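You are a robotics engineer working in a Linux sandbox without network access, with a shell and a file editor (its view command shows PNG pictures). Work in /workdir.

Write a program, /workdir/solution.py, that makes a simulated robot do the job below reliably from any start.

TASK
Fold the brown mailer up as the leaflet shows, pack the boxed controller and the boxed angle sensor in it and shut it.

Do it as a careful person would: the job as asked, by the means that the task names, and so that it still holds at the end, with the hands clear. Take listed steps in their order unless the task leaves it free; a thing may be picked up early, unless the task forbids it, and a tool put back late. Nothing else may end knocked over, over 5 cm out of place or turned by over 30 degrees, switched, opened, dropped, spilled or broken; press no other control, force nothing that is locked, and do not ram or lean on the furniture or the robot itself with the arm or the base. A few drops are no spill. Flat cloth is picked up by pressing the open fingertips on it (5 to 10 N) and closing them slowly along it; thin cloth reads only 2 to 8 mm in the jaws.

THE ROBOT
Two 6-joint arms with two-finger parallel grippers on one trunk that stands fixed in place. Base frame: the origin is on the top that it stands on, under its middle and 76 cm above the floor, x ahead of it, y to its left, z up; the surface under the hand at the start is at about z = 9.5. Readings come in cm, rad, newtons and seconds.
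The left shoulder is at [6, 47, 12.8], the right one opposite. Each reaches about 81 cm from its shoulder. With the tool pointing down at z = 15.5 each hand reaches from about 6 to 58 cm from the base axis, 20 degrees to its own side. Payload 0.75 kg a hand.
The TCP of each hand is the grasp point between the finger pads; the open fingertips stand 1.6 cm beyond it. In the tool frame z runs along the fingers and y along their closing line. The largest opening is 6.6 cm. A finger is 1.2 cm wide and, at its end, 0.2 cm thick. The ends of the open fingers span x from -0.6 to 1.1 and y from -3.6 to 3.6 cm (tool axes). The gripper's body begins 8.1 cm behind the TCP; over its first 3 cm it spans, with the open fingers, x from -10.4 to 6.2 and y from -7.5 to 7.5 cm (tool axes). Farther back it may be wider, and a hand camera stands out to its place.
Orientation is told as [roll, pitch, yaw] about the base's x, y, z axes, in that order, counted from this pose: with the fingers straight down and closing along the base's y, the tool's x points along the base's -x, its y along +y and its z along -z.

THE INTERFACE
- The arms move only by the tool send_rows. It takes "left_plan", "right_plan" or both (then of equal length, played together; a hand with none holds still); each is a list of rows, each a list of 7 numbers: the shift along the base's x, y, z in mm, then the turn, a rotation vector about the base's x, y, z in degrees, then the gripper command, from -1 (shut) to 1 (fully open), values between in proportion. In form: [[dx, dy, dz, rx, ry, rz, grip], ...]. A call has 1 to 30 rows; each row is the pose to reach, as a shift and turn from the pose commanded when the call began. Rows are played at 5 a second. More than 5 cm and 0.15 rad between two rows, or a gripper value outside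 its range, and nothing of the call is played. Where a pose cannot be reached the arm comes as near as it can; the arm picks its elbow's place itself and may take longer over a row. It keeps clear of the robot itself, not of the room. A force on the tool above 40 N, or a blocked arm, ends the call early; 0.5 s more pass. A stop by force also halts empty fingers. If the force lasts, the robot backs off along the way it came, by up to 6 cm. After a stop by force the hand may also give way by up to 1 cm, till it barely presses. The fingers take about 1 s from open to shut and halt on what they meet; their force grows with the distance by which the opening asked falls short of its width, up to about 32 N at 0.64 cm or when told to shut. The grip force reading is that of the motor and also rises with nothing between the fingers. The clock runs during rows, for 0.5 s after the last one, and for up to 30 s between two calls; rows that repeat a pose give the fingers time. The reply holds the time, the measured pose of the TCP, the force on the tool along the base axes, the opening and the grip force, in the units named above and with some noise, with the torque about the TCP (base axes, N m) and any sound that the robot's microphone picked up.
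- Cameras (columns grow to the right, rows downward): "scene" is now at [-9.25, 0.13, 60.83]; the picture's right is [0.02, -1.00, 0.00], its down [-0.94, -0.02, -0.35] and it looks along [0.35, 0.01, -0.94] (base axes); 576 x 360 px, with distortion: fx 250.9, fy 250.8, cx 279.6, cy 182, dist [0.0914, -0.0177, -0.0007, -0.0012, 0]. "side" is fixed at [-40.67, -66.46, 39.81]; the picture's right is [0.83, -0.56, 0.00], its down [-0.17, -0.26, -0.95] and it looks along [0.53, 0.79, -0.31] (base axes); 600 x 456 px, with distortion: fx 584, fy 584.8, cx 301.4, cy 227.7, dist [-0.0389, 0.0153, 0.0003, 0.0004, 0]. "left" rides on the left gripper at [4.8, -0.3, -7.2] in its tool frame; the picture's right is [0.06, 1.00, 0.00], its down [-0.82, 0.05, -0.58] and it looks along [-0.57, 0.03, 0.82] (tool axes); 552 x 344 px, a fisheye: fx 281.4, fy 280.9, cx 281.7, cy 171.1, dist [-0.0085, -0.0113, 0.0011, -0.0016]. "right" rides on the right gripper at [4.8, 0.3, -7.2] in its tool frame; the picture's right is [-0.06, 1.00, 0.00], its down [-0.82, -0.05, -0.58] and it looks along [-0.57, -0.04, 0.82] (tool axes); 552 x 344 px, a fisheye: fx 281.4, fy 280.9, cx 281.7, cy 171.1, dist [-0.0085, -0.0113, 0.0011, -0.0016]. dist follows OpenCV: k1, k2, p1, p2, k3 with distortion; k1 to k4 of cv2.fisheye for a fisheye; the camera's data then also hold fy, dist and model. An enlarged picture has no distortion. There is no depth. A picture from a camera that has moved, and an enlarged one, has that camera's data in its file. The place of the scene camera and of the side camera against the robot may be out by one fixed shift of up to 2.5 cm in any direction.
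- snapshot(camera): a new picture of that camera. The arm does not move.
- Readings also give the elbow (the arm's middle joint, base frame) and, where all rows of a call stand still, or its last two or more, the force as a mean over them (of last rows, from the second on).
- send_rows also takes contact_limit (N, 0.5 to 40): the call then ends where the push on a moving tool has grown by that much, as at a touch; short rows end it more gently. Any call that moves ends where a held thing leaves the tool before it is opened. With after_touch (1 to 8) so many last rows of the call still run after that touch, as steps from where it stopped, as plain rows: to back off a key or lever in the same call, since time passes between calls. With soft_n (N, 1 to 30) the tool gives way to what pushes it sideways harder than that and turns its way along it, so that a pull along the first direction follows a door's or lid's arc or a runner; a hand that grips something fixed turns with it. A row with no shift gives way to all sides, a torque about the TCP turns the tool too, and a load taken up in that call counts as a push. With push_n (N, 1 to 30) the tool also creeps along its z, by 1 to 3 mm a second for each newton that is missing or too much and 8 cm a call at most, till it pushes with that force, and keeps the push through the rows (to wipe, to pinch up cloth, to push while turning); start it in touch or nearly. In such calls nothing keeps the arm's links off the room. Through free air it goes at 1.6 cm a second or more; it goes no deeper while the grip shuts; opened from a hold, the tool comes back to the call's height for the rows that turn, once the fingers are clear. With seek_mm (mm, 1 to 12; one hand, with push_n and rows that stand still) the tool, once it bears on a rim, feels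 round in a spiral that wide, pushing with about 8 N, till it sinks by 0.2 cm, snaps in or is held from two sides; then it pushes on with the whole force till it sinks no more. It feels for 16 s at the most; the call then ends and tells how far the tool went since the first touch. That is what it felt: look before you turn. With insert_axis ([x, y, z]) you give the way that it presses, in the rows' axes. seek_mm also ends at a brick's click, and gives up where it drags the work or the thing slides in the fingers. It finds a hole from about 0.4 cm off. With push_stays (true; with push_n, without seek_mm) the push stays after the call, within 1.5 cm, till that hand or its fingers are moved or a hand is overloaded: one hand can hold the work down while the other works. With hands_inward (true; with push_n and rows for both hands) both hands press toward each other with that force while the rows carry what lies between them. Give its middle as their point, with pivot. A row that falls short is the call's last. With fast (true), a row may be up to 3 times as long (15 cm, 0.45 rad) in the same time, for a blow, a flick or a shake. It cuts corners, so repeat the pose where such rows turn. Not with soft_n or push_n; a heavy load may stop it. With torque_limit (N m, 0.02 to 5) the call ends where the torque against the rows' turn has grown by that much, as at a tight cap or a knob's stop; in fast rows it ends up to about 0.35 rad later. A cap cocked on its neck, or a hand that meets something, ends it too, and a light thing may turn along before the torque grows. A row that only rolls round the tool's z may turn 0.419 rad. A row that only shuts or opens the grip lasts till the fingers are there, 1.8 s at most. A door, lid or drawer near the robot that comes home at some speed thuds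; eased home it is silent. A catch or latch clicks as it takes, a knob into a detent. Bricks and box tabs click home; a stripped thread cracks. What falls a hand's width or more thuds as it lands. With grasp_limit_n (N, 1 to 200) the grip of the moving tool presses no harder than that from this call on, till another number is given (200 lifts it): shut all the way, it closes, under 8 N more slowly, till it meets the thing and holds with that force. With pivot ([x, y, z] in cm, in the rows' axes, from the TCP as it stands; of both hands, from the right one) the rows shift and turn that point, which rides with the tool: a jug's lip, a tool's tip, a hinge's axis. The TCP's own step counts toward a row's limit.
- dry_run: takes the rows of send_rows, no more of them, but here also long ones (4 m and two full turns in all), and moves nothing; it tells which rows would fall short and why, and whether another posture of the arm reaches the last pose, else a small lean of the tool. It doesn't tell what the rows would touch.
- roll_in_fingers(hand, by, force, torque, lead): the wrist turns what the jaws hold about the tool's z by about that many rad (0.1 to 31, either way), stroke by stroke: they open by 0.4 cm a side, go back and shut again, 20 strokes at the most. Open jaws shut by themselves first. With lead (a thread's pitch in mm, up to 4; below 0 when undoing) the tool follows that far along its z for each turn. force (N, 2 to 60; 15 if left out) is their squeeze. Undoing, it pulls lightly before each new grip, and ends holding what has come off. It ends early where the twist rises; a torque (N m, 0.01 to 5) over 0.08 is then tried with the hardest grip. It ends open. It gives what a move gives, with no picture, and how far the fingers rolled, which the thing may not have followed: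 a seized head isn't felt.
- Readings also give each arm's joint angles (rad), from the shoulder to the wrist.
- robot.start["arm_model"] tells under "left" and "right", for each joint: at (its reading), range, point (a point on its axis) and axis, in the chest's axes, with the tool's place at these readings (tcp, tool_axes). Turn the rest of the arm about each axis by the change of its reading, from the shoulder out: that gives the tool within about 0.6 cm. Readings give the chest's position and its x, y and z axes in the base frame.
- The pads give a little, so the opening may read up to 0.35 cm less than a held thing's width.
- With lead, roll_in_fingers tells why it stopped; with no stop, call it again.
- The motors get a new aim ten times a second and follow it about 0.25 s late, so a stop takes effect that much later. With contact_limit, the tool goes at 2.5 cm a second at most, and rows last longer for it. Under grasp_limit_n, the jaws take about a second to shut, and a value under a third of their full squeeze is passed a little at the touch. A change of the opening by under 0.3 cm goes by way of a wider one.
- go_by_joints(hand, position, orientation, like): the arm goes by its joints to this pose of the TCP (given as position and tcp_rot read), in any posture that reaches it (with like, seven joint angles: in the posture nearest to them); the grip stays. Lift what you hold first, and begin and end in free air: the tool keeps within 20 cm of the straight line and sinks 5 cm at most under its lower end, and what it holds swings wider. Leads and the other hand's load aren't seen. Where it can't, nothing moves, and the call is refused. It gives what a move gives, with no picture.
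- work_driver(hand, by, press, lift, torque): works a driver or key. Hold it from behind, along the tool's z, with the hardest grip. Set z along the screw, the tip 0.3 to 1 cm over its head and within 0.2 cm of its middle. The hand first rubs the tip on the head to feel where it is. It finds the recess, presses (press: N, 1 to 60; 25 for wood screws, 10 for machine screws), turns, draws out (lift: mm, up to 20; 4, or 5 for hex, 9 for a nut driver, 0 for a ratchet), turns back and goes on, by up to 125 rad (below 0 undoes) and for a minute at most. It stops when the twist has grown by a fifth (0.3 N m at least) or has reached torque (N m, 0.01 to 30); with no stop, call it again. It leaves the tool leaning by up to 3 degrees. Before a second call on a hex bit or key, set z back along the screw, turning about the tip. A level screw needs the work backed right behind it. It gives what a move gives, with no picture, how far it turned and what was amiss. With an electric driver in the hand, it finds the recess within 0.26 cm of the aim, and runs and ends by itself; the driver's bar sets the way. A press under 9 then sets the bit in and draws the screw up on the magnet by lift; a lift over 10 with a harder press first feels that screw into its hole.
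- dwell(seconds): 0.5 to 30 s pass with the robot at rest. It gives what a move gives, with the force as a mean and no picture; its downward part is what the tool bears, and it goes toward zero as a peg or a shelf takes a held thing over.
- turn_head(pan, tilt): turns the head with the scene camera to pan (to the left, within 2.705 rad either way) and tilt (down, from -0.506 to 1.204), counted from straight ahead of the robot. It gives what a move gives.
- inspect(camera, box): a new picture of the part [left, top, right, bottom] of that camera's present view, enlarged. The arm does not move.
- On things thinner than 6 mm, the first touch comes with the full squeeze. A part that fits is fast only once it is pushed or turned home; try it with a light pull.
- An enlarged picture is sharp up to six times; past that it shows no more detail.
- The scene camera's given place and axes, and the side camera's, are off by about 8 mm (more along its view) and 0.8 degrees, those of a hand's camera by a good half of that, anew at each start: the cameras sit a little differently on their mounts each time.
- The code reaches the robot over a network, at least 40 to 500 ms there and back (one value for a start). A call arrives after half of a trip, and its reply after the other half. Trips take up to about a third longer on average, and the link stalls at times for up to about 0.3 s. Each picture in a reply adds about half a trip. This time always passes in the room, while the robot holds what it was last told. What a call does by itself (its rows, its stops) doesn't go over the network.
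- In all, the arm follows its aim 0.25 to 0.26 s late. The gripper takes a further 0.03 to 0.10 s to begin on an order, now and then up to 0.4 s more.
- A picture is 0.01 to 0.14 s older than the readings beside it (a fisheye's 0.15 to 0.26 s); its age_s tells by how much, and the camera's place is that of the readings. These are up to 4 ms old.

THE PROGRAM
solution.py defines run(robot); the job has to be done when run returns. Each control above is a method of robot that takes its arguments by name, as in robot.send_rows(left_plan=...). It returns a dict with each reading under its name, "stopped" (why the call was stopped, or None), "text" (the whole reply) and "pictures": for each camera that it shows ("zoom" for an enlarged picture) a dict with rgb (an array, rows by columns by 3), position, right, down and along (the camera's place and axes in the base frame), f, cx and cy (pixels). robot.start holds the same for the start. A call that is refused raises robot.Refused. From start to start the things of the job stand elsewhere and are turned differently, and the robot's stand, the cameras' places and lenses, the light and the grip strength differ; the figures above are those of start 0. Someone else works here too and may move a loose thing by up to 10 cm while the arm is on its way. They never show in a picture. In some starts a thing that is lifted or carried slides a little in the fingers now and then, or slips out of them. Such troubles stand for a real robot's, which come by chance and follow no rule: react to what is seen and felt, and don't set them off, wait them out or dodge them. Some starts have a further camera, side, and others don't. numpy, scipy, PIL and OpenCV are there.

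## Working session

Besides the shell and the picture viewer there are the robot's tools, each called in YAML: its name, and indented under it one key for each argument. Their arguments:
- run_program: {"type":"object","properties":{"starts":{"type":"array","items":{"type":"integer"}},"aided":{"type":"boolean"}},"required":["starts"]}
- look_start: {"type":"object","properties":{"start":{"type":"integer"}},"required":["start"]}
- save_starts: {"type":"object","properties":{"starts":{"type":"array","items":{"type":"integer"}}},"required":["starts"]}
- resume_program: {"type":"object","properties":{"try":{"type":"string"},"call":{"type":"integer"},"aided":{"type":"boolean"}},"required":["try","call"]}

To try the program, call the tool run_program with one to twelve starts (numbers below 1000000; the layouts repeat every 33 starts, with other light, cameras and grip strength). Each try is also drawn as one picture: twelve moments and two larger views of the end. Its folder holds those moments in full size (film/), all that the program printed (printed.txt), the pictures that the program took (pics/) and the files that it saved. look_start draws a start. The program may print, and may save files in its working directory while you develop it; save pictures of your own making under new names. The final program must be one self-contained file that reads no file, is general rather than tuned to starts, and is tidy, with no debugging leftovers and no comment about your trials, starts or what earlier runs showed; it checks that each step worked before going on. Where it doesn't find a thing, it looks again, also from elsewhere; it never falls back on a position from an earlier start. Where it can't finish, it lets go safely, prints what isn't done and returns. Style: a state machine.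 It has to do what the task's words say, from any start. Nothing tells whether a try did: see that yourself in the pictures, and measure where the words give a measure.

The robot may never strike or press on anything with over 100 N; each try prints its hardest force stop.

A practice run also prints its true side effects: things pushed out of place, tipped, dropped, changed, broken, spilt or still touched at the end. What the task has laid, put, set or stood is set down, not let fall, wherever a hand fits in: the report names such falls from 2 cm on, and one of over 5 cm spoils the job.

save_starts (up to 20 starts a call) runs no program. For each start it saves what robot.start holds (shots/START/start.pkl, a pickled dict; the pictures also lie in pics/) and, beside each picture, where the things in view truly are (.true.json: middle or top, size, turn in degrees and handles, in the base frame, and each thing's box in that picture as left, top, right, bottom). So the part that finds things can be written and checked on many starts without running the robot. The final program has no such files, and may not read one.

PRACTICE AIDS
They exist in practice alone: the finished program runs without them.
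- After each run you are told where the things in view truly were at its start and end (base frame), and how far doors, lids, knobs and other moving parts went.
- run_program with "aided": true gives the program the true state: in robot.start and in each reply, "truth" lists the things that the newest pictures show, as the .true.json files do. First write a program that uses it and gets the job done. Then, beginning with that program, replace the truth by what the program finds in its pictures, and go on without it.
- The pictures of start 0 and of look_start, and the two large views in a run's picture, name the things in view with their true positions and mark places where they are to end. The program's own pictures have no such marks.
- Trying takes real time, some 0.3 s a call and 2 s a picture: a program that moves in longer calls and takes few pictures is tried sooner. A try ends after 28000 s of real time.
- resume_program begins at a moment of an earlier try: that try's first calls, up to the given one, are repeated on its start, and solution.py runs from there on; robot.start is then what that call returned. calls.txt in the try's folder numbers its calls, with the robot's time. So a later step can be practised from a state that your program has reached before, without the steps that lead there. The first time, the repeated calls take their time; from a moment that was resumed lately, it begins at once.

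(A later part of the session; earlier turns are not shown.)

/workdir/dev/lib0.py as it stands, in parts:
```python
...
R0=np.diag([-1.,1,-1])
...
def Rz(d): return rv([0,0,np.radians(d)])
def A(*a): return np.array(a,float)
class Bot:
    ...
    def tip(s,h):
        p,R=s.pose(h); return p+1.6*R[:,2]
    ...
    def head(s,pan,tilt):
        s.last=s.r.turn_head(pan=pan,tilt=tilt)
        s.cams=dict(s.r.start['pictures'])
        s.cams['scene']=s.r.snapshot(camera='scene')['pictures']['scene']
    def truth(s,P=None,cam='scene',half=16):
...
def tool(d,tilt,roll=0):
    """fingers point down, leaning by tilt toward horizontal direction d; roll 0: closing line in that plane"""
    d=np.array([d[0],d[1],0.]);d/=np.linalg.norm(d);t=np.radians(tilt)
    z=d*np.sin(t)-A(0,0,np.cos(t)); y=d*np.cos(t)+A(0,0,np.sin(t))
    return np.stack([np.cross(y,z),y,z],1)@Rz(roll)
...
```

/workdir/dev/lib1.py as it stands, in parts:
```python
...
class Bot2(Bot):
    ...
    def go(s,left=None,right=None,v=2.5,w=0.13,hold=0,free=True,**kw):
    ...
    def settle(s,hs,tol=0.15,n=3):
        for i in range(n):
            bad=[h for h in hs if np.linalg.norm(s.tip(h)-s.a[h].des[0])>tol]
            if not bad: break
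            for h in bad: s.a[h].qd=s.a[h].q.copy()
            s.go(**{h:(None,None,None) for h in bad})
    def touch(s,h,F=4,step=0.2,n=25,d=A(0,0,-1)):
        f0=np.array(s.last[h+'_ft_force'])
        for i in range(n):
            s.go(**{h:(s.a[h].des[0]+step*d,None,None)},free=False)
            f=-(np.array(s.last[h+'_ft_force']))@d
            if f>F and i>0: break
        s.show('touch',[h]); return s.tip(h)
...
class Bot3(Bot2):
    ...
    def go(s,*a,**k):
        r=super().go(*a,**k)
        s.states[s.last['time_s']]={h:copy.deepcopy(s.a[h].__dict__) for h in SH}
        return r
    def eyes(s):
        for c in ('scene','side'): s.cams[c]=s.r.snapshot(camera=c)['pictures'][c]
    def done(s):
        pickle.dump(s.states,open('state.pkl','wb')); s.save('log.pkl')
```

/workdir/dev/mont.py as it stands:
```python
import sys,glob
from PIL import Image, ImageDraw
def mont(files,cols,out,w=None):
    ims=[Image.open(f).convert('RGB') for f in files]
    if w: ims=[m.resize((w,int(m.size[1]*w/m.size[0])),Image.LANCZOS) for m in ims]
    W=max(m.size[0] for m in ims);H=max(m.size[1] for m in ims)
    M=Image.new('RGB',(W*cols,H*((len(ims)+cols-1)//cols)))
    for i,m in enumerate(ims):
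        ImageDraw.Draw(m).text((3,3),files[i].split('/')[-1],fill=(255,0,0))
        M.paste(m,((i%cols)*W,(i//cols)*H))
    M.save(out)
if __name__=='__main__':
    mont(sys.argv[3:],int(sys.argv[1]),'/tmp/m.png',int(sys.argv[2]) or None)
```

View /tmp/m.png

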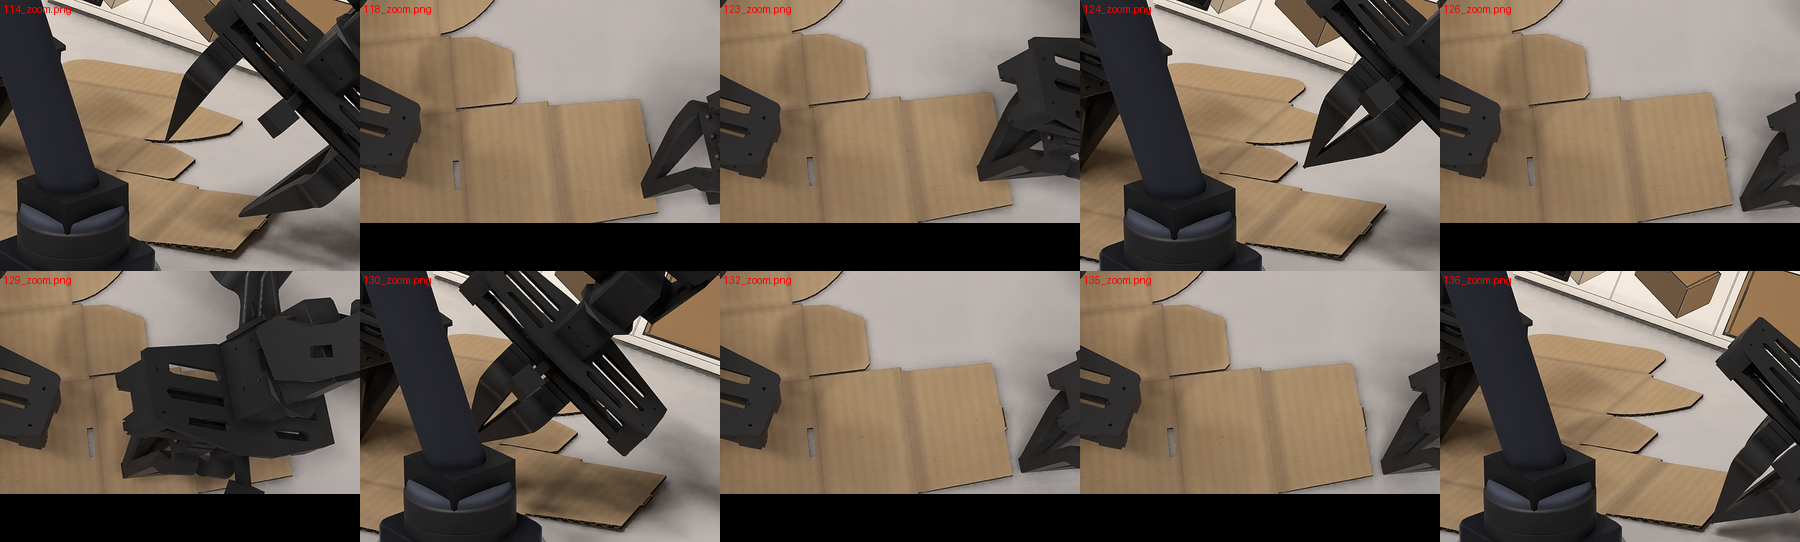

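```bash
cd /workdir; cat > dev/e.py <<'EOF'
def run(robot):
    b=Bot3(robot); b.head(0.3,1.204)
    try: exp(b,robot)
    finally: b.done()
def exp(b,robot):
    F=Rz(-68);o=A(10.4,21.0,0)
    M=lambda u,v,z:o+F@A(u,v,z)
    L=lambda p:F.T@(p-o)
    RR=tool(-F[:,0],45,0); f=3.3*RR[:,1]
    b.go(left=(M(-5,0,14),R0,-1),right=(A(18,-5,22),R0,1))
    b.go(left=(M(-5,0,3),tool(F[:,0],15,180),-1),right=(M(23,-2.5,4)+f,RR,1))
    b.go(left=(M(-5,0,1),None,-1),right=(M(22.0,-2.5,1.6)+f,RR,1),v=1); b.settle(['right'])
    b.touch('left',8)
    z=(b.touch('right',4,0.15)-f)[2]
    u=22
    for i in range(14):
        u-=0.15
        b.go(right=(M(u,-2.5,z)+f,RR,1),free=False)
        if (F.T@b.last['right_ft_force'])[0]>8: break
    ue=L(b.tip('right')-f)[0]; print('edge',u,ue)
    def look(tag):
        print(tag,F.T@b.last['right_ft_force'],end=''); b.truth(M(11,0,3),'scene',12)
    def P(r,a,g=1): a=np.radians(a); return (M(ue-12.9+r*np.cos(a),-2.5,z+r*np.sin(a))+f*(g>0),RR,g)
    b.go(right=[P(12.65,a) for a in (2,4,8,12,16,20)],v=0.4,free=False); look('20')
    b.truth(M(14,0,5),'side',12)
    b.go(right=[P(12.5,25),P(12,30),P(11,36),P(10,42)],v=0.6,free=False); look('40')
    b.truth(M(14,0,5),'side',12)
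    b.go(right=[P(11,25),P(12,10),P(12.5,3)],v=1); look('rel')
    b.go(right=[P(16,8),P(16,12,-1),P(15,2,-1),P(11.5,2,-1)],v=1.5); look('under')
    b.go(right=[P(11.5,a,-1) for a in (10,20,30,45,60,75)]+[P(5,85,-1),P(5,90,-1)],v=1.5); look('90')
    b.truth(M(12,0,5),'side',12)
    b.go(right=[P(11,50,-1),P(12,5,-1)],v=1.5); look('rel')
    b.last=robot.dwell(seconds=10); look('rel+10')
    b.truth(M(12,0,5),'side',12)
EOF
cat dev/lib0.py dev/kin.py dev/lib1.py dev/e.py > solution.py
```

```text
(no output)
```

run_program:
  starts: [18]
  aided: true

```text
start 18: the program ran to its end; ended at 60 s after 41 calls; force stops 0; side effects: mailer is still touched; picture: runs/014_start18/film.png
truly, at the start (base frame, cm): brown mailer middle [10.4, 21.0, 0.1], turned -68.0 degrees; boxed controller middle [8.6, -22.5, 1.4], turned -96.0 degrees; brown mailer inside top [10.8, 21.2, 0.3], turned -68.0 degrees; boxed angle sensor middle [-0.1, -21.6, 1.4], turned -96.0 degrees; red battery lead middle [34.3, -5.0, 12.0]; red crocodile clip middle [40.9, -7.8, 20.3], turned -85.0 degrees; lead battery middle [44.3, -8.1, 14.9], turned -85.0 degrees; brown mailer right inner wall middle [17.2, 4.3, 0.1], turned to -0.0 degrees (shut 90.0, open 0.0); red motor switch middle [28.8, -21.0, 11.8], turned to 12.0 degrees (shut -12.0, open 12.0); brown mailer right wall top middle [15.9, 7.3, 0.1], turned to -0.0 degrees (shut 90.0, open 0.0); black switch box middle [28.8, -21.0, 10.5], turned -90.0 degrees; brown mailer right back ear middle [21.4, 14.7, 0.1], turned to 0.0 degrees (shut 90.0, open 0.0); brown mailer right lid wing middle [28.7, 18.1, 0.1], turned to 0.0 degrees (shut 90.0, open 0.0); grey usb cable middle [49.0, -1.1, 4.1]; brown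 mailer right outer wall middle [14.6, 10.5, 0.1], turned to -0.0 degrees (shut 90.0, open 0.0); black battery lead middle [40.1, -22.7, 13.5]
truly, at the end (base frame, cm): brown mailer middle [10.5, 20.8, 0.1], turned -68.0 degrees; boxed controller middle [8.6, -22.5, 1.4], turned -96.0 degrees; brown mailer inside top [10.8, 20.9, 0.3], turned -68.0 degrees; boxed angle sensor middle [-0.1, -21.6, 1.4], turned -96.0 degrees; brown mailer right inner wall middle [17.3, 4.0, 0.1], turned to -0.0 degrees (shut 90.0, open 0.0); brown mailer left outer wall middle [6.2, 31.3, 0.1], turned to 0.0 degrees (shut 90.0, open 0.0); brown mailer right wall top middle [16.0, 7.1, 0.1], turned to -0.0 degrees (shut 90.0, open 0.0); brown mailer left back ear middle [14.0, 33.0, 0.1], turned to 0.1 degrees (shut 90.0, open 0.0); brown mailer left wall top middle [4.9, 34.4, 0.1], turned to -0.0 degrees (shut 90.0, open 0.0); brown mailer back wall middle [17.9, 23.8, 0.1], turned to 0.0 degrees (shut 90.0, open 0.0); brown mailer left front ear middle [-0.6, 27.1, 0.1], turned to 0.0 degrees (shut 90.0, open 0.0); brown mailer right outer wall middle [14.7, 10.2, 0.1], turned to -0.0 degrees (shut 90.0, open 0.0); brown mailer front wall middle [3.1, 17.8, 0.1], turned to 0.1 degrees (shut 90.0, open 0.0); brown mailer left inner wall middle [3.7, 37.5, 0.1], turned to -0.0 degrees (shut 90.0, open 0.0); brown mailer right front ear middle [7.0, 8.5, 0.1], turned to -0.0 degrees (shut 90.0, open 0.0); brown mailer left lid wing middle [21.6, 35.6, 0.1], turned to 0.0 degrees (shut 90.0, open 0.0)
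truly, parts that move: brown mailer right inner wall turns from 90 (shut) to 0 (open) degrees: -0 at the start, -0 to -0 on the way, -0 at the end; red motor switch turns from -12 (shut) to 12 (open) degrees: 12 at the start, 12 to 12 on the way, 12 at the end; brown mailer right wall top turns from 90 (shut) to 0 (open) degrees: -0 at the start, -0 to -0 on the way, -0 at the end; brown mailer right back ear turns from 90 (shut) to 0 (open) degrees: 0 at the start, 0 to 0 on the way, -0 at the end; brown mailer right lid wing turns from 90 (shut) to 0 (open) degrees: 0 at the start, 0 to 0 on the way, 0 at the end; brown mailer right outer wall turns from 90 (shut) to 0 (open) degrees: -0 at the start, -0 to -0 on the way, -0 at the end; brown mailer left outer wall turns from 90 (shut) to 0 (open) degrees: -0 at the start, -0 to -0 on the way, 0 at the end; brown mailer left back ear turns from 90 (shut) to 0 (open) degrees: 0 at the start, 0 to 0.1 on the way, 0.1 at the end
touch l tip [ 8.53 25.57  0.58] err [ 0.01 -0.06  0.18] rot [-0.4 -0.4  0. ] F [-1.3, 5.4, 15.7] w 0.0
touch r tip [15.55  1.73  3.3 ] err [ 0.1  -0.1   0.12] rot [ 0.1  0.3 -0.4] F [1.4, -4.2, 8.4] w 6.59
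edge 20.95000000000001 21.222143735103998
20 [-0.06 -1.49 -3.3 ]  TRUTH {'M': ([10.5, 20.8, 0.1], -68.0, 0)}
  TRUTH {'M': ([10.5, 20.8, 0.1], -68.0, 0)}
40 [ 3.11 -2.44  0.3 ]  TRUTH {'M': ([10.5, 20.8, 0.1], -68.0, 0)}
  TRUTH {'M': ([10.5, 20.8, 0.1], -68.0, 0)}
rel [-0.13  1.02  1.9 ]  TRUTH {'M': ([10.5, 20.8, 0.1], -68.0, 0)}
under [ 2.11 -1.18  3.3 ]  TRUTH {'M': ([10.5, 20.8, 0.1], -68.0, 0)}
90 [ 3.41 -2.24  0.2 ]  TRUTH {'M': ([10.5, 20.8, 0.1], -68.0, 0)}
  TRUTH {'M': ([10.5, 20.8, 0.1], -68.0, 0)}
rel [-0.63  1.65  2.  ]  TRUTH {'M': ([10.5, 20.8, 0.1], -68.0, 0)}
rel+10 [ 0.3  -0.34  0.8 ]  TRUTH {'M': ([10.5, 20.8, 0.1], -68.0, 0)}
  TRUTH {'M': ([10.5, 20.8, 0.1], -68.0, 0)}
```

```bash
cd /workdir; r=$(ls -d runs/* | tail -1); python3 dev/mont.py 6 300 $(ls $r/pics/*zoom.png | tail -12)
```

```text
(no output)
```

View /tmp/m.png

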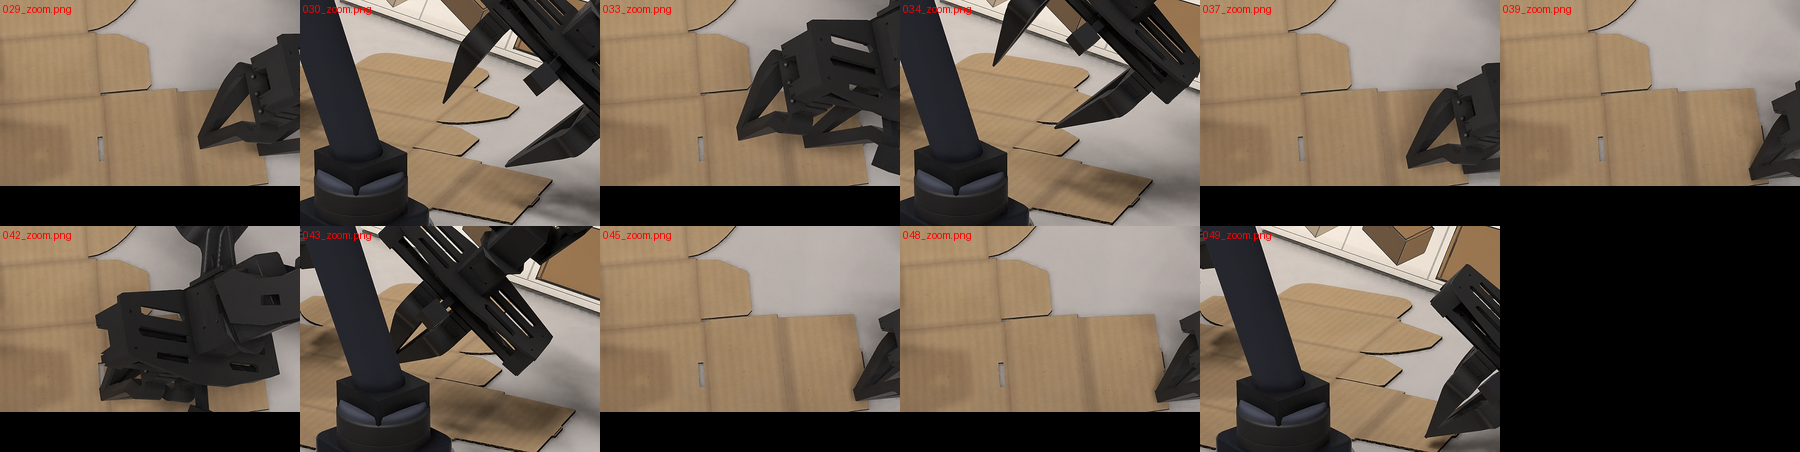

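```bash
cd /workdir; cat > dev/e.py <<'EOF'
def run(robot):
    b=Bot3(robot); b.head(0.3,1.204)
    try: exp(b,robot)
    finally: b.done()
def exp(b,robot):
    F=Rz(-68);o=A(10.4,21.0,0)
    M=lambda u,v,z:o+F@A(u,v,z)
    L=lambda p:F.T@(p-o)
    RR=tool(-F[:,0],10,0); f=3.3*RR[:,1]
    b.go(left=(M(-5,0,14),R0,-1),right=(A(18,-5,22),R0,1))
    b.go(left=(M(-5,0,3),tool(F[:,0],15,180),-1),right=(M(23,-2.5,4)+f,RR,1))
    b.go(left=(M(-5,0,1),None,-1),right=(M(21.9,-2.5,1.0)+f,RR,1),v=1); b.settle(['right'])
    b.touch('left',8)
    z=(b.touch('right',4,0.15)-f)[2]
    def look(tag):
        print(tag,F.T@b.last['right_ft_force'],b.last['right_grip_width'],b.last['right_finger_force'],end=''); b.truth(M(11,0,3),'scene',12)
    b.go(right=(M(21.9,-2.5,z)+f,RR,1),free=False)
    for i in range(3):
        b.go(right=(None,None,-1),hold=3,free=False,grasp_limit_n=4); print(b.last['time_s'],b.last['right_grip_width'],b.last['right_finger_force'],F.T@b.last['right_ft_force'])
    b.truth(M(20,-1,0.5),'side',4)
    def P(r,a,g=-1): a=np.radians(a); return (M(9+r*np.cos(a),-2.5,z+r*np.sin(a))+f,RR,g)
    b.go(right=[P(12.9,a) for a in (2,4,8)],v=0.4,free=False); look('8')
    b.truth(M(18,0,2),'side',7)
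    b.go(right=[P(12.9,a) for a in (12,16,20)],v=0.4,free=False); look('20')
    b.truth(M(14,0,5),'side',12)
    b.go(right=[P(12.9,a) for a in (30,40,50)],v=0.6,free=False); look('50')
    b.truth(M(14,0,5),'side',12)
EOF
cat dev/lib0.py dev/kin.py dev/lib1.py dev/e.py > solution.py
```

```text
(no output)
```

run_program:
  starts: [18]
  aided: true

```text
start 18: the program ran to its end; ended at 36 s after 27 calls; force stops 0; side effects: mailer is still touched; picture: runs/015_start18/film.png
truly, at the start (base frame, cm): brown mailer middle [10.4, 21.0, 0.1], turned -68.0 degrees; boxed controller middle [8.6, -22.5, 1.4], turned -96.0 degrees; brown mailer inside top [10.8, 21.2, 0.3], turned -68.0 degrees; boxed angle sensor middle [-0.1, -21.6, 1.4], turned -96.0 degrees; red battery lead middle [34.3, -5.0, 12.0]; red crocodile clip middle [40.9, -7.8, 20.3], turned -85.0 degrees; lead battery middle [44.3, -8.1, 14.9], turned -85.0 degrees; brown mailer right inner wall middle [17.2, 4.3, 0.1], turned to -0.0 degrees (shut 90.0, open 0.0); red motor switch middle [28.8, -21.0, 11.8], turned to 12.0 degrees (shut -12.0, open 12.0); brown mailer right wall top middle [15.9, 7.3, 0.1], turned to -0.0 degrees (shut 90.0, open 0.0); black switch box middle [28.8, -21.0, 10.5], turned -90.0 degrees; brown mailer right back ear middle [21.4, 14.7, 0.1], turned to 0.0 degrees (shut 90.0, open 0.0); brown mailer right lid wing middle [28.7, 18.1, 0.1], turned to 0.0 degrees (shut 90.0, open 0.0); grey usb cable middle [49.0, -1.1, 4.1]; brown mailer right outer wall middle [14.6, 10.5, 0.1], turned to -0.0 degrees (shut 90.0, open 0.0); black battery lead middle [40.1, -22.7, 13.5]
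truly, at the end (base frame, cm): brown mailer middle [10.4, 20.8, 0.1], turned -68.0 degrees; boxed controller middle [8.6, -22.5, 1.4], turned -96.0 degrees; brown mailer inside top [10.8, 21.0, 0.3], turned -68.0 degrees; boxed angle sensor middle [-0.1, -21.6, 1.4], turned -96.0 degrees; brown mailer left outer wall middle [6.2, 31.4, 0.1], turned to 0.0 degrees (shut 90.0, open 0.0); brown mailer left back ear middle [13.9, 33.1, 0.1], turned to 0.1 degrees (shut 90.0, open 0.0); brown mailer left wall top middle [4.9, 34.5, 0.1], turned to -0.0 degrees (shut 90.0, open 0.0); brown mailer back wall middle [17.9, 23.8, 0.1], turned to 0.0 degrees (shut 90.0, open 0.0); brown mailer left front ear middle [-0.6, 27.2, 0.1], turned to 0.0 degrees (shut 90.0, open 0.0); brown mailer front wall middle [3.0, 17.8, 0.1], turned to 0.0 degrees (shut 90.0, open 0.0); brown mailer right wall top middle [16.0, 7.2, 0.1], turned to 0.7 degrees (shut 90.0, open 0.0); brown mailer right outer wall middle [14.7, 10.3, 0.1], turned to -0.0 degrees (shut 90.0, open 0.0); brown mailer left inner wall middle [3.6, 37.6, 0.1], turned to -0.0 degrees (shut 90.0, open 0.0); brown mailer right inner wall middle [17.2, 4.1, 0.2], turned to 0.7 degrees (shut 90.0, open 0.0); brown mailer right front ear middle [6.9, 8.6, 0.1], turned to -0.0 degrees (shut 90.0, open 0.0); brown mailer left lid wing middle [21.6, 35.6, 0.1], turned to 0.0 degrees (shut 90.0, open 0.0)
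truly, parts that move: brown mailer right inner wall turns from 90 (shut) to 0 (open) degrees: -0 at the start, -0 to 0.7 on the way, 0.7 at the end; red motor switch turns from -12 (shut) to 12 (open) degrees: 12 at the start, 12 to 12 on the way, 12 at the end; brown mailer right wall top turns from 90 (shut) to 0 (open) degrees: -0 at the start, -0 to 0.7 on the way, 0.7 at the end; brown mailer right back ear turns from 90 (shut) to 0 (open) degrees: 0 at the start, 0 to 0 on the way, 0 at the end; brown mailer right lid wing turns from 90 (shut) to 0 (open) degrees: 0 at the start, 0 to 0 on the way, 0 at the end; brown mailer right outer wall turns from 90 (shut) to 0 (open) degrees: -0 at the start, -0 to -0 on the way, -0 at the end; brown mailer left outer wall turns from 90 (shut) to 0 (open) degrees: -0 at the start, -0 to -0 on the way, 0 at the end; brown mailer left back ear turns from 90 (shut) to 0 (open) degrees: 0 at the start, 0 to 0.1 on the way, 0.1 at the end
touch l tip [ 8.58 25.61  0.59] err [ 0.06 -0.03  0.19] rot [-0.4 -0.2  0.4] F [0.0, 4.4, 12.1] w 0.0
touch r tip [15.02  2.58  0.91] err [-0.05 -0.19 -0.06] rot [-0.3 -0.   0. ] F [0.5, 1.4, 10.8] w 6.59
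23.2 4.22 2.8 [ 6.91  1.63 10.3 ]
24.7 4.21 2.8 [ 6.73  1.7  11.1 ]
26.2 4.21 2.7 [ 6.43  2.58 11.  ]
  TRUTH {'M': ([10.4, 20.9, 0.1], -68.0, 0)}
8 [ 0.48  0.13 -3.4 ] 2.93 0.1  TRUTH {'M': ([10.4, 20.9, 0.1], -68.0, 0), 'right inner wall': 0.7, 'right wall top': 0.7}
  TRUTH {'M': ([10.4, 20.9, 0.1], -68.0, 0), 'right inner wall': 0.7, 'right wall top': 0.7}
20 [ 0.48 -0.95 -2.8 ] 0.0 2.0  TRUTH {'M': ([10.4, 20.8, 0.1], -68.0, 0), 'right inner wall': 0.7, 'right wall top': 0.7}
  TRUTH {'M': ([10.4, 20.8, 0.1], -68.0, 0), 'right inner wall': 0.7, 'right wall top': 0.7}
50 [ 5.41 -3.7  -0.7 ] 0.0 2.0  TRUTH {'M': ([10.4, 20.8, 0.1], -68.0, 0), 'right wall top': 0.7, 'right inner wall': 0.7}
  TRUTH {'M': ([10.4, 20.8, 0.1], -68.0, 0), 'right wall top': 0.7, 'right inner wall': 0.7}
```

```bash
cd /workdir; r=$(ls -d runs/* | tail -1); python3 dev/mont.py 4 360 $(ls $r/pics/*zoom.png | tail -12)
```

```text
(no output)
```

View /tmp/m.png

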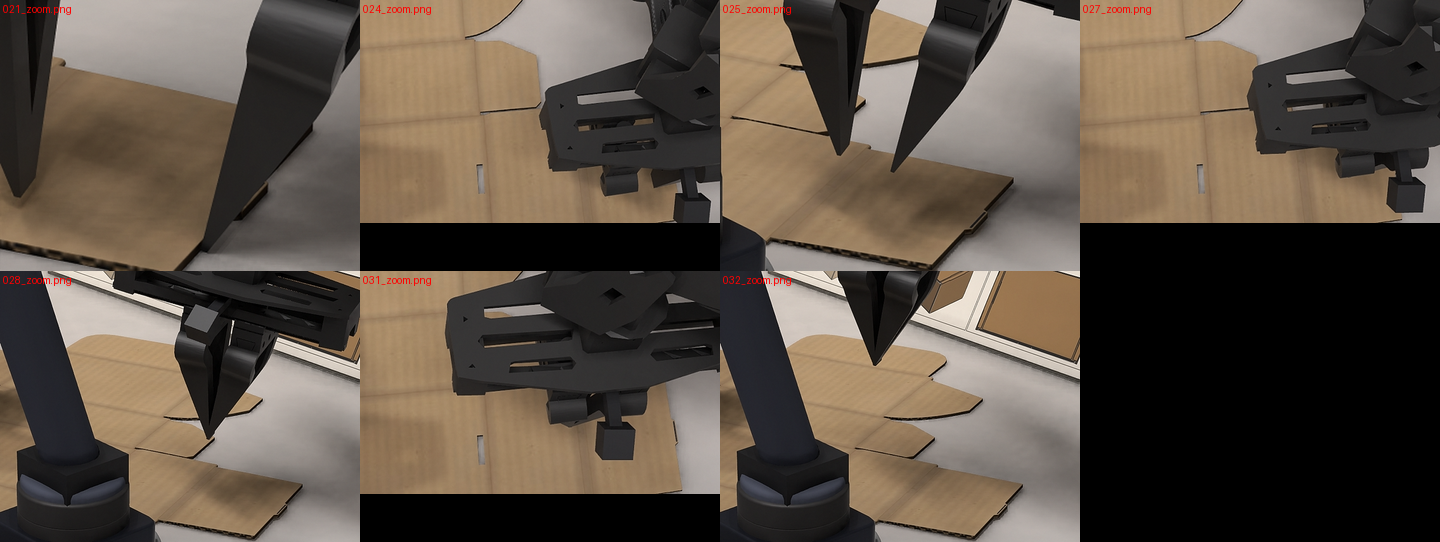

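```bash
cd /workdir; sed -n 15,22p runs/015_start18/calls.txt; cat > dev/e.py <<'EOF'
def run(robot):
    b=Bot3(robot,'015'); b.eyes()
    try: exp(b,robot)
    finally: b.done()
def exp(b,robot):
    F=Rz(-68);o=A(10.4,21.0,0)
    M=lambda u,v,z:o+F@A(u,v,z)
    L=lambda p:F.T@(p-o)
    p=b.a['right'].des[0]
    for k in range(1,9):
        b.go(right=(p+A(0,0,0.13*k),None,-1),free=False)
        print(L(b.tip('right')),F.T@b.last['right_ft_force'],b.last['right_grip_width'],b.last['right_finger_force'],end='')
        b.truth(M(20.7,-2.5,0.6),'side',2.5)
EOF
cat dev/lib0.py dev/kin.py dev/lib1.py dev/e.py > solution.py
```

```text
15 23.2 s send_rows
16 24.7 s send_rows
17 26.2 s send_rows
18 26.4 s inspect
19 28.6 s send_rows
20 28.9 s inspect
21 29.3 s inspect
22 31.9 s send_rows
```

```bash
cd /workdir; ls; ls dev runs; cat dev/lib0.py dev/kin.py dev/lib1.py dev/e.py
```

```text
dev
pics
runs
shots
solution.py
start0
dev:
L.py
cam.py
e.py
kin.py
lib0.py
lib1.py
mont.py
ortho.png
ortho.py

runs:
003_start6
004_start1
005_start21
006_start21
007_start6
008_start18
009_start18
010_start18
011_start18
012_start18
013_start18
014_start18
015_start18
import numpy as np, os, pickle, time
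from scipy.spatial.transform import Rotation as Rot
np.set_printoptions(precision=2,suppress=True,linewidth=160)
R0=np.diag([-1.,1,-1])
def rv(v): return Rot.from_rotvec(v).as_matrix()
def logR(R): return Rot.from_matrix(R).as_rotvec()
def Rx(d): return rv([np.radians(d),0,0])
def Ry(d): return rv([0,np.radians(d),0])
def Rz(d): return rv([0,0,np.radians(d)])
def A(*a): return np.array(a,float)
class Bot:
    def __init__(s,robot):
        s.r=robot; s.last=robot.start
        s.cmd={h:s.pose(h) for h in('left','right')}
        s.g={h:1. for h in s.cmd}
    def pose(s,h):
        return np.array(s.last[h+'_position']),Rot.from_euler('xyz',s.last[h+'_tcp_rot']).as_matrix()@R0
    def tip(s,h):
        p,R=s.pose(h); return p+1.6*R[:,2]
    def show(s,tag='',hs=('left','right')):
        for h in hs:
            p,R=s.pose(h);c,C=s.cmd[h]
            print(tag,h[0],'t%.1f'%s.last['time_s'],'tip',s.tip(h),'err',s.tip(h)-c-1.6*C[:,2],'rot',np.degrees(logR(R@C.T)),'F',s.last[h+'_ft_force'],'w',s.last[h+'_grip_width'])
    def go(s,left=None,right=None,v=2.5,w=0.13,hold=0,**kw):
        """waypoints: list of (tip, R, grip)"""
        W={h:x for h,x in (('left',left),('right',right)) if x is not None}
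        W={h:(x if isinstance(x,list) else [x]) for h,x in W.items()}
        n=max(len(x) for x in W.values())
        cur={h:(s.cmd[h][0]+1.6*s.cmd[h][1][:,2],s.cmd[h][1],s.g[h]) for h in W}
        path={h:[] for h in W}
        for i in range(n):
            nx={h:W[h][min(i,len(W[h])-1)] for h in W}
            nx={h:tuple(cur[h][k] if nx[h][k] is None else nx[h][k] for k in range(3)) for h in W}
            m=max(max(np.linalg.norm(nx[h][0]-cur[h][0])/v,np.linalg.norm(logR(nx[h][1]@cur[h][1].T))/w) for h in W)
            m=max(1,int(np.ceil(m-1e-6)))
            for h in W:
                a,b=cur[h],nx[h];d=logR(b[1]@a[1].T)
                for k in range(1,m+1):
                    t=k/m;path[h].append((a[0]+t*(b[0]-a[0]),rv(d*t)@a[1],a[2]+t*(b[2]-a[2])))
            cur=nx
        for h in W: path[h]+=[path[h][-1]]*hold
        N=len(next(iter(path.values())))
        for i in range(0,N,30):
            plans={}
            for h in W:
                c,C=s.cmd[h]
                plans[h+'_plan']=[[*map(float,(p-1.6*R[:,2]-c)*10),*map(float,np.degrees(logR(R@C.T))),float(np.clip(g,-1,1))] for p,R,g in path[h][i:i+30]]
            s.last=s.r.send_rows(**plans,**kw)
            for h in W:
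                p,R,g=path[h][i:i+30][-1]; s.cmd[h]=(p-1.6*R[:,2],R); s.g[h]=g
            ex=[l for l in s.last['text'].split('\n') if not l.startswith(('left_','right_','time_s','chest','head','left joints','right joints','stopped','stops so'))]
            if ex: print('TEXT',ex)
            if s.last['stopped']:
                print('STOP',s.last['stopped'][:90])
                for h in W: s.cmd[h]=s.pose(h)
                break
        return s.last
    def look(s,P,cam='scene',half=10,c=None):
        c=c or s.cams[cam]
        d=np.asarray(P,float)-c['position'];z=d@c['along']
        x,y=d@c['right']/z,d@c['down']/z;k=1+c['dist'][0]*(x*x+y*y)
        u=c['f']*x*k+c['cx'];v=c['f']*y*k+c['cy'];r=half/z*c['f']
        H,Wd=c['rgb'].shape[:2]
        b=[max(0,int(u-r)),max(0,int(v-r*H/Wd)),min(Wd,int(u+r)),min(H,int(v+r*H/Wd))]
        return s.r.inspect(camera=cam,box=b)['pictures']['zoom']
    def head(s,pan,tilt):
        s.last=s.r.turn_head(pan=pan,tilt=tilt)
        s.cams=dict(s.r.start['pictures'])
        s.cams['scene']=s.r.snapshot(camera='scene')['pictures']['scene']
    def truth(s,P=None,cam='scene',half=16):
        c=s.cams[cam]
        d=np.asarray(P,float)-c['position'];z=d@c['along']
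        x,y=d@c['right']/z,d@c['down']/z;k=1+c['dist'][0]*(x*x+y*y)
        u=c['f']*x*k+c['cx'];v=c['f']*y*k+c['cy'];r=half/z*c['f']
        H,Wd=c['rgb'].shape[:2]
        b=[max(0,int(u-r)),max(0,int(v-r*H/Wd)),min(Wd,int(u+r)),min(H,int(v+r*H/Wd))]
        r=s.r.inspect(camera=cam,box=b)
        o={}
        for t in r['truth']:
            if t['name']=='brown mailer': o['M']=(t['centre'],t['yaw'],t['tilt'])
            elif t['name'].startswith('brown mailer') and 'now' in t: o[t['name'][13:]]=t['now']
        print('  TRUTH',{k:v for k,v in o.items() if k=='M' or abs(v)>0.6}); return o
def tool(d,tilt,roll=0):
    """fingers point down, leaning by tilt toward horizontal direction d; roll 0: closing line in that plane"""
    d=np.array([d[0],d[1],0.]);d/=np.linalg.norm(d);t=np.radians(tilt)
    z=d*np.sin(t)-A(0,0,np.cos(t)); y=d*np.cos(t)+A(0,0,np.sin(t))
    return np.stack([np.cross(y,z),y,z],1)@Rz(roll)
def settle(b,h,p,R,g=None,n=2):
    c=np.array(p,float)
    for i in range(n):
        b.go(**{h:(c,R,g)})
        c=c+(p-b.tip(h))*0.9
    b.go(**{h:(c,R,g)}); return c-p
SH={'left':A(6,47,12.8),'right':A(6,-47,12.8)}
SG={'left':-1.,'right':1.}
def rz(a): c,s=np.cos(a),np.sin(a); return np.array([[c,-s,0],[s,c,0],[0,0,1]])
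def ry(a): c,s=np.cos(a),np.sin(a); return np.array([[c,0,s],[0,1,0],[-s,0,c]])
def rx(a): c,s=np.cos(a),np.sin(a); return np.array([[1,0,0],[0,c,-s],[0,s,c]])
TW=np.array([[0,0,1.],[0,1,0],[-1,0,0]])
def fk(h,q,full=False):
    s=SG[h];R=rz(s*q[0])@ry(q[1]);e=SH[h]+R@A(6,0,30)
    R=R@ry(q[2]-np.pi/2);w=e+R@A(30,0,0)
    R=R@rx(s*q[3])@ry(q[4])@rx(s*q[5]);p=w+R@A(20,0,0)
    return (p,R@TW,e,w) if full else (p,R@TW)
def ik(h,p,R,ref=None):
    s=SG[h];d=p-20*R[:,2]-SH[h];az=np.arctan2(d[1],d[0]);r=np.hypot(d[0],d[1]);D=np.hypot(r,d[2]);L=np.hypot(6,30)
    c=(L*L+900-D*D)/(60*L)
    if abs(c)>1: return None
    el=np.arctan2(d[2],r)+np.arccos((L*L+D*D-900)/(2*L*D))
    q1=np.arctan2(30,6)-el;q2=np.pi-np.arccos(c)+np.arctan2(6,30)
    W=(rz(az)@ry(q1+q2-np.pi/2)).T@R@TW.T
    b=np.arccos(np.clip(W[0,0],-1,1));a=np.arctan2(W[1,0],-W[2,0]);g=np.arctan2(W[0,1],W[0,2])
    wr=lambda x:(x+np.pi)%(2*np.pi)-np.pi
    S=[A(s*az,q1,q2,s*a,b,s*g),A(s*az,q1,q2,wr(s*a+np.pi),-b,wr(s*g+np.pi))]
    if ref is None: return S[0]
    return min(S,key=lambda q:np.abs(q-ref).sum())
def jq(r,h): return np.delete(np.array(r[h+'_joint angles']),2)
class Arm:
    def __init__(s,h,r):
        s.h=h; s.q=jq(r,h); s.qd=s.q.copy(); s.g=1.
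        s.cmd=fk(h,s.q); s.qc=s.q.copy(); s.s=np.zeros(6)
        s.x=np.stack([np.zeros(6),A(4,15,10,4,6,3)*1e-3],1)
        s.P=np.array([np.diag([1e-4,(0.4*w)**2]) for w in s.x[:,1]])
        s.des=(s.cmd[0]+1.6*s.cmd[1][:,2],s.cmd[1])
    def command(s,tip,R):
        q=ik(s.h,tip-1.6*R[:,2],R,s.qd)
        if q is None: raise ValueError('out of reach %s %s'%(s.h,tip))
        s.s=np.clip(s.s+(q-s.qd)/0.002,-1,1); s.qd=q; s.des=(tip,R)
        s.qc=q-s.x[:,0]+s.x[:,1]*s.s
        return fk(s.h,s.qc)
    def learn(s,q,free):
        dq=q-s.q; s.q=q
        if not free: return
        for j in range(6):
            s.P[j,0,0]+=(0.0015)**2+(0.05*np.abs(dq[:3]).max())**2
            s.P[j,1,1]+=(0.0003)**2+(0.02*np.abs(dq[:3]).max())**2
            lag=q[j]-s.qc[j]; H=A(1,-s.s[j]); e=lag-H@s.x[j]
            if abs(dq[j])<0.002 and e*s.s[j]>0: continue
            K=s.P[j]@H/(H@s.P[j]@H+0.0015**2)
            s.x[j]+=K*e; s.P[j]-=np.outer(K,H@s.P[j]); s.x[j,1]=np.clip(s.x[j,1],0.001,0.04)
class Bot2(Bot):
    def __init__(s,robot):
        s.r=robot; s.last=robot.start; s.a={h:Arm(h,s.last) for h in SH}; s.n=0; s.log=[]
    def show(s,tag='',hs=('left','right')):
        for h in hs:
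            p,R=s.pose(h);c,C=s.a[h].des
            print(tag,h[0],'tip',s.tip(h),'err',s.tip(h)-c,'rot',np.degrees(logR(R@C.T)).round(1),'F',s.last[h+'_ft_force'],'w',s.last[h+'_grip_width'])
    def go(s,left=None,right=None,v=2.5,w=0.13,hold=0,free=True,**kw):
        W={h:x for h,x in (('left',left),('right',right)) if x is not None}
        W={h:(x if isinstance(x,list) else [x]) for h,x in W.items()}
        n=max(len(x) for x in W.values())
        cur={h:(*s.a[h].des,s.a[h].g) for h in W}
        path={h:[] for h in W}
        for i in range(n):
            nx={h:W[h][min(i,len(W[h])-1)] for h in W}
            nx={h:tuple(cur[h][k] if nx[h][k] is None else nx[h][k] for k in range(3)) for h in W}
            m=max(max(np.linalg.norm(nx[h][0]-cur[h][0])/v,np.linalg.norm(logR(nx[h][1]@cur[h][1].T))/min(w,0.09)) for h in W)
            m=max(1,int(np.ceil(m-1e-6)))
            for h in W:
                a,b=cur[h],nx[h];d=logR(b[1]@a[1].T)
                for k in range(1,m+1):
                    t=k/m;path[h].append((a[0]+t*(b[0]-a[0]),rv(d*t)@a[1],a[2]+t*(b[2]-a[2])))
            cur=nx
        for h in W: path[h]+=[path[h][-1]]*hold
        N=len(next(iter(path.values())))
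        for i in range(0,N,30):
            plans={}
            for h in W:
                a=s.a[h];c,C=a.cmd;rows=[]
                for p,R,g in path[h][i:i+30]:
                    a.cmd=a.command(p,R);a.g=g
                    rows.append([*map(float,(a.cmd[0]-c)*10),*map(float,np.degrees(logR(a.cmd[1]@C.T))),float(np.clip(g,-1,1))])
                plans[h+'_plan']=rows
            s.last=s.r.send_rows(**plans,**kw)
            ex=[l for l in s.last['text'].split('\n') if not l.startswith(('left_','right_','time_s','chest','head','left joints','right joints','stopped','stops so'))]
            if ex: print('TEXT',ex)
            for h in W:
                a=s.a[h];q=ik(h,*s.pose(h),a.q)
                s.log.append((h,s.last['time_s'],a.qc.copy(),q,a.qd.copy(),a.s.copy(),free,s.last[h+'_ft_force']))
                a.learn(q,free and not s.last['stopped'])
            if s.last['stopped']:
                print('STOP',s.last['stopped'][:90])
                for h in W:
                    a=s.a[h];a.cmd=s.pose(h);a.qd=a.q.copy();a.des=(s.tip(h),a.cmd[1]);a.P[:,0,0]+=1e-4
                break
        return s.last
    def settle(s,hs,tol=0.15,n=3):
        for i in range(n):
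            bad=[h for h in hs if np.linalg.norm(s.tip(h)-s.a[h].des[0])>tol]
            if not bad: break
            for h in bad: s.a[h].qd=s.a[h].q.copy()
            s.go(**{h:(None,None,None) for h in bad})
    def touch(s,h,F=4,step=0.2,n=25,d=A(0,0,-1)):
        f0=np.array(s.last[h+'_ft_force'])
        for i in range(n):
            s.go(**{h:(s.a[h].des[0]+step*d,None,None)},free=False)
            f=-(np.array(s.last[h+'_ft_force']))@d
            if f>F and i>0: break
        s.show('touch',[h]); return s.tip(h)
    def save(s,name):
        pickle.dump(s.log,open(name,'wb'))
import glob,copy
class Bot3(Bot2):
    def __init__(s,robot,src=None):
        super().__init__(robot); s.states={}; s.cams={}
        t=robot.start['time_s']
        if t>0 and src:
            S=pickle.load(open(glob.glob('/workdir/runs/%s_*/state.pkl'%src)[0],'rb'))
            k=max(k for k in S if k<=t+0.01)
            for h in SH: s.a[h].__dict__.update(S[k][h])
    def go(s,*a,**k):
        r=super().go(*a,**k)
        s.states[s.last['time_s']]={h:copy.deepcopy(s.a[h].__dict__) for h in SH}
        return r
    def eyes(s):
        for c in ('scene','side'): s.cams[c]=s.r.snapshot(camera=c)['pictures'][c]
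    def done(s):
        pickle.dump(s.states,open('state.pkl','wb')); s.save('log.pkl')
def run(robot):
    b=Bot3(robot,'015'); b.eyes()
    try: exp(b,robot)
    finally: b.done()
def exp(b,robot):
    F=Rz(-68);o=A(10.4,21.0,0)
    M=lambda u,v,z:o+F@A(u,v,z)
    L=lambda p:F.T@(p-o)
    p=b.a['right'].des[0]
    for k in range(1,9):
        b.go(right=(p+A(0,0,0.13*k),None,-1),free=False)
        print(L(b.tip('right')),F.T@b.last['right_ft_force'],b.last['right_grip_width'],b.last['right_finger_force'],end='')
        b.truth(M(20.7,-2.5,0.6),'side',2.5)
```

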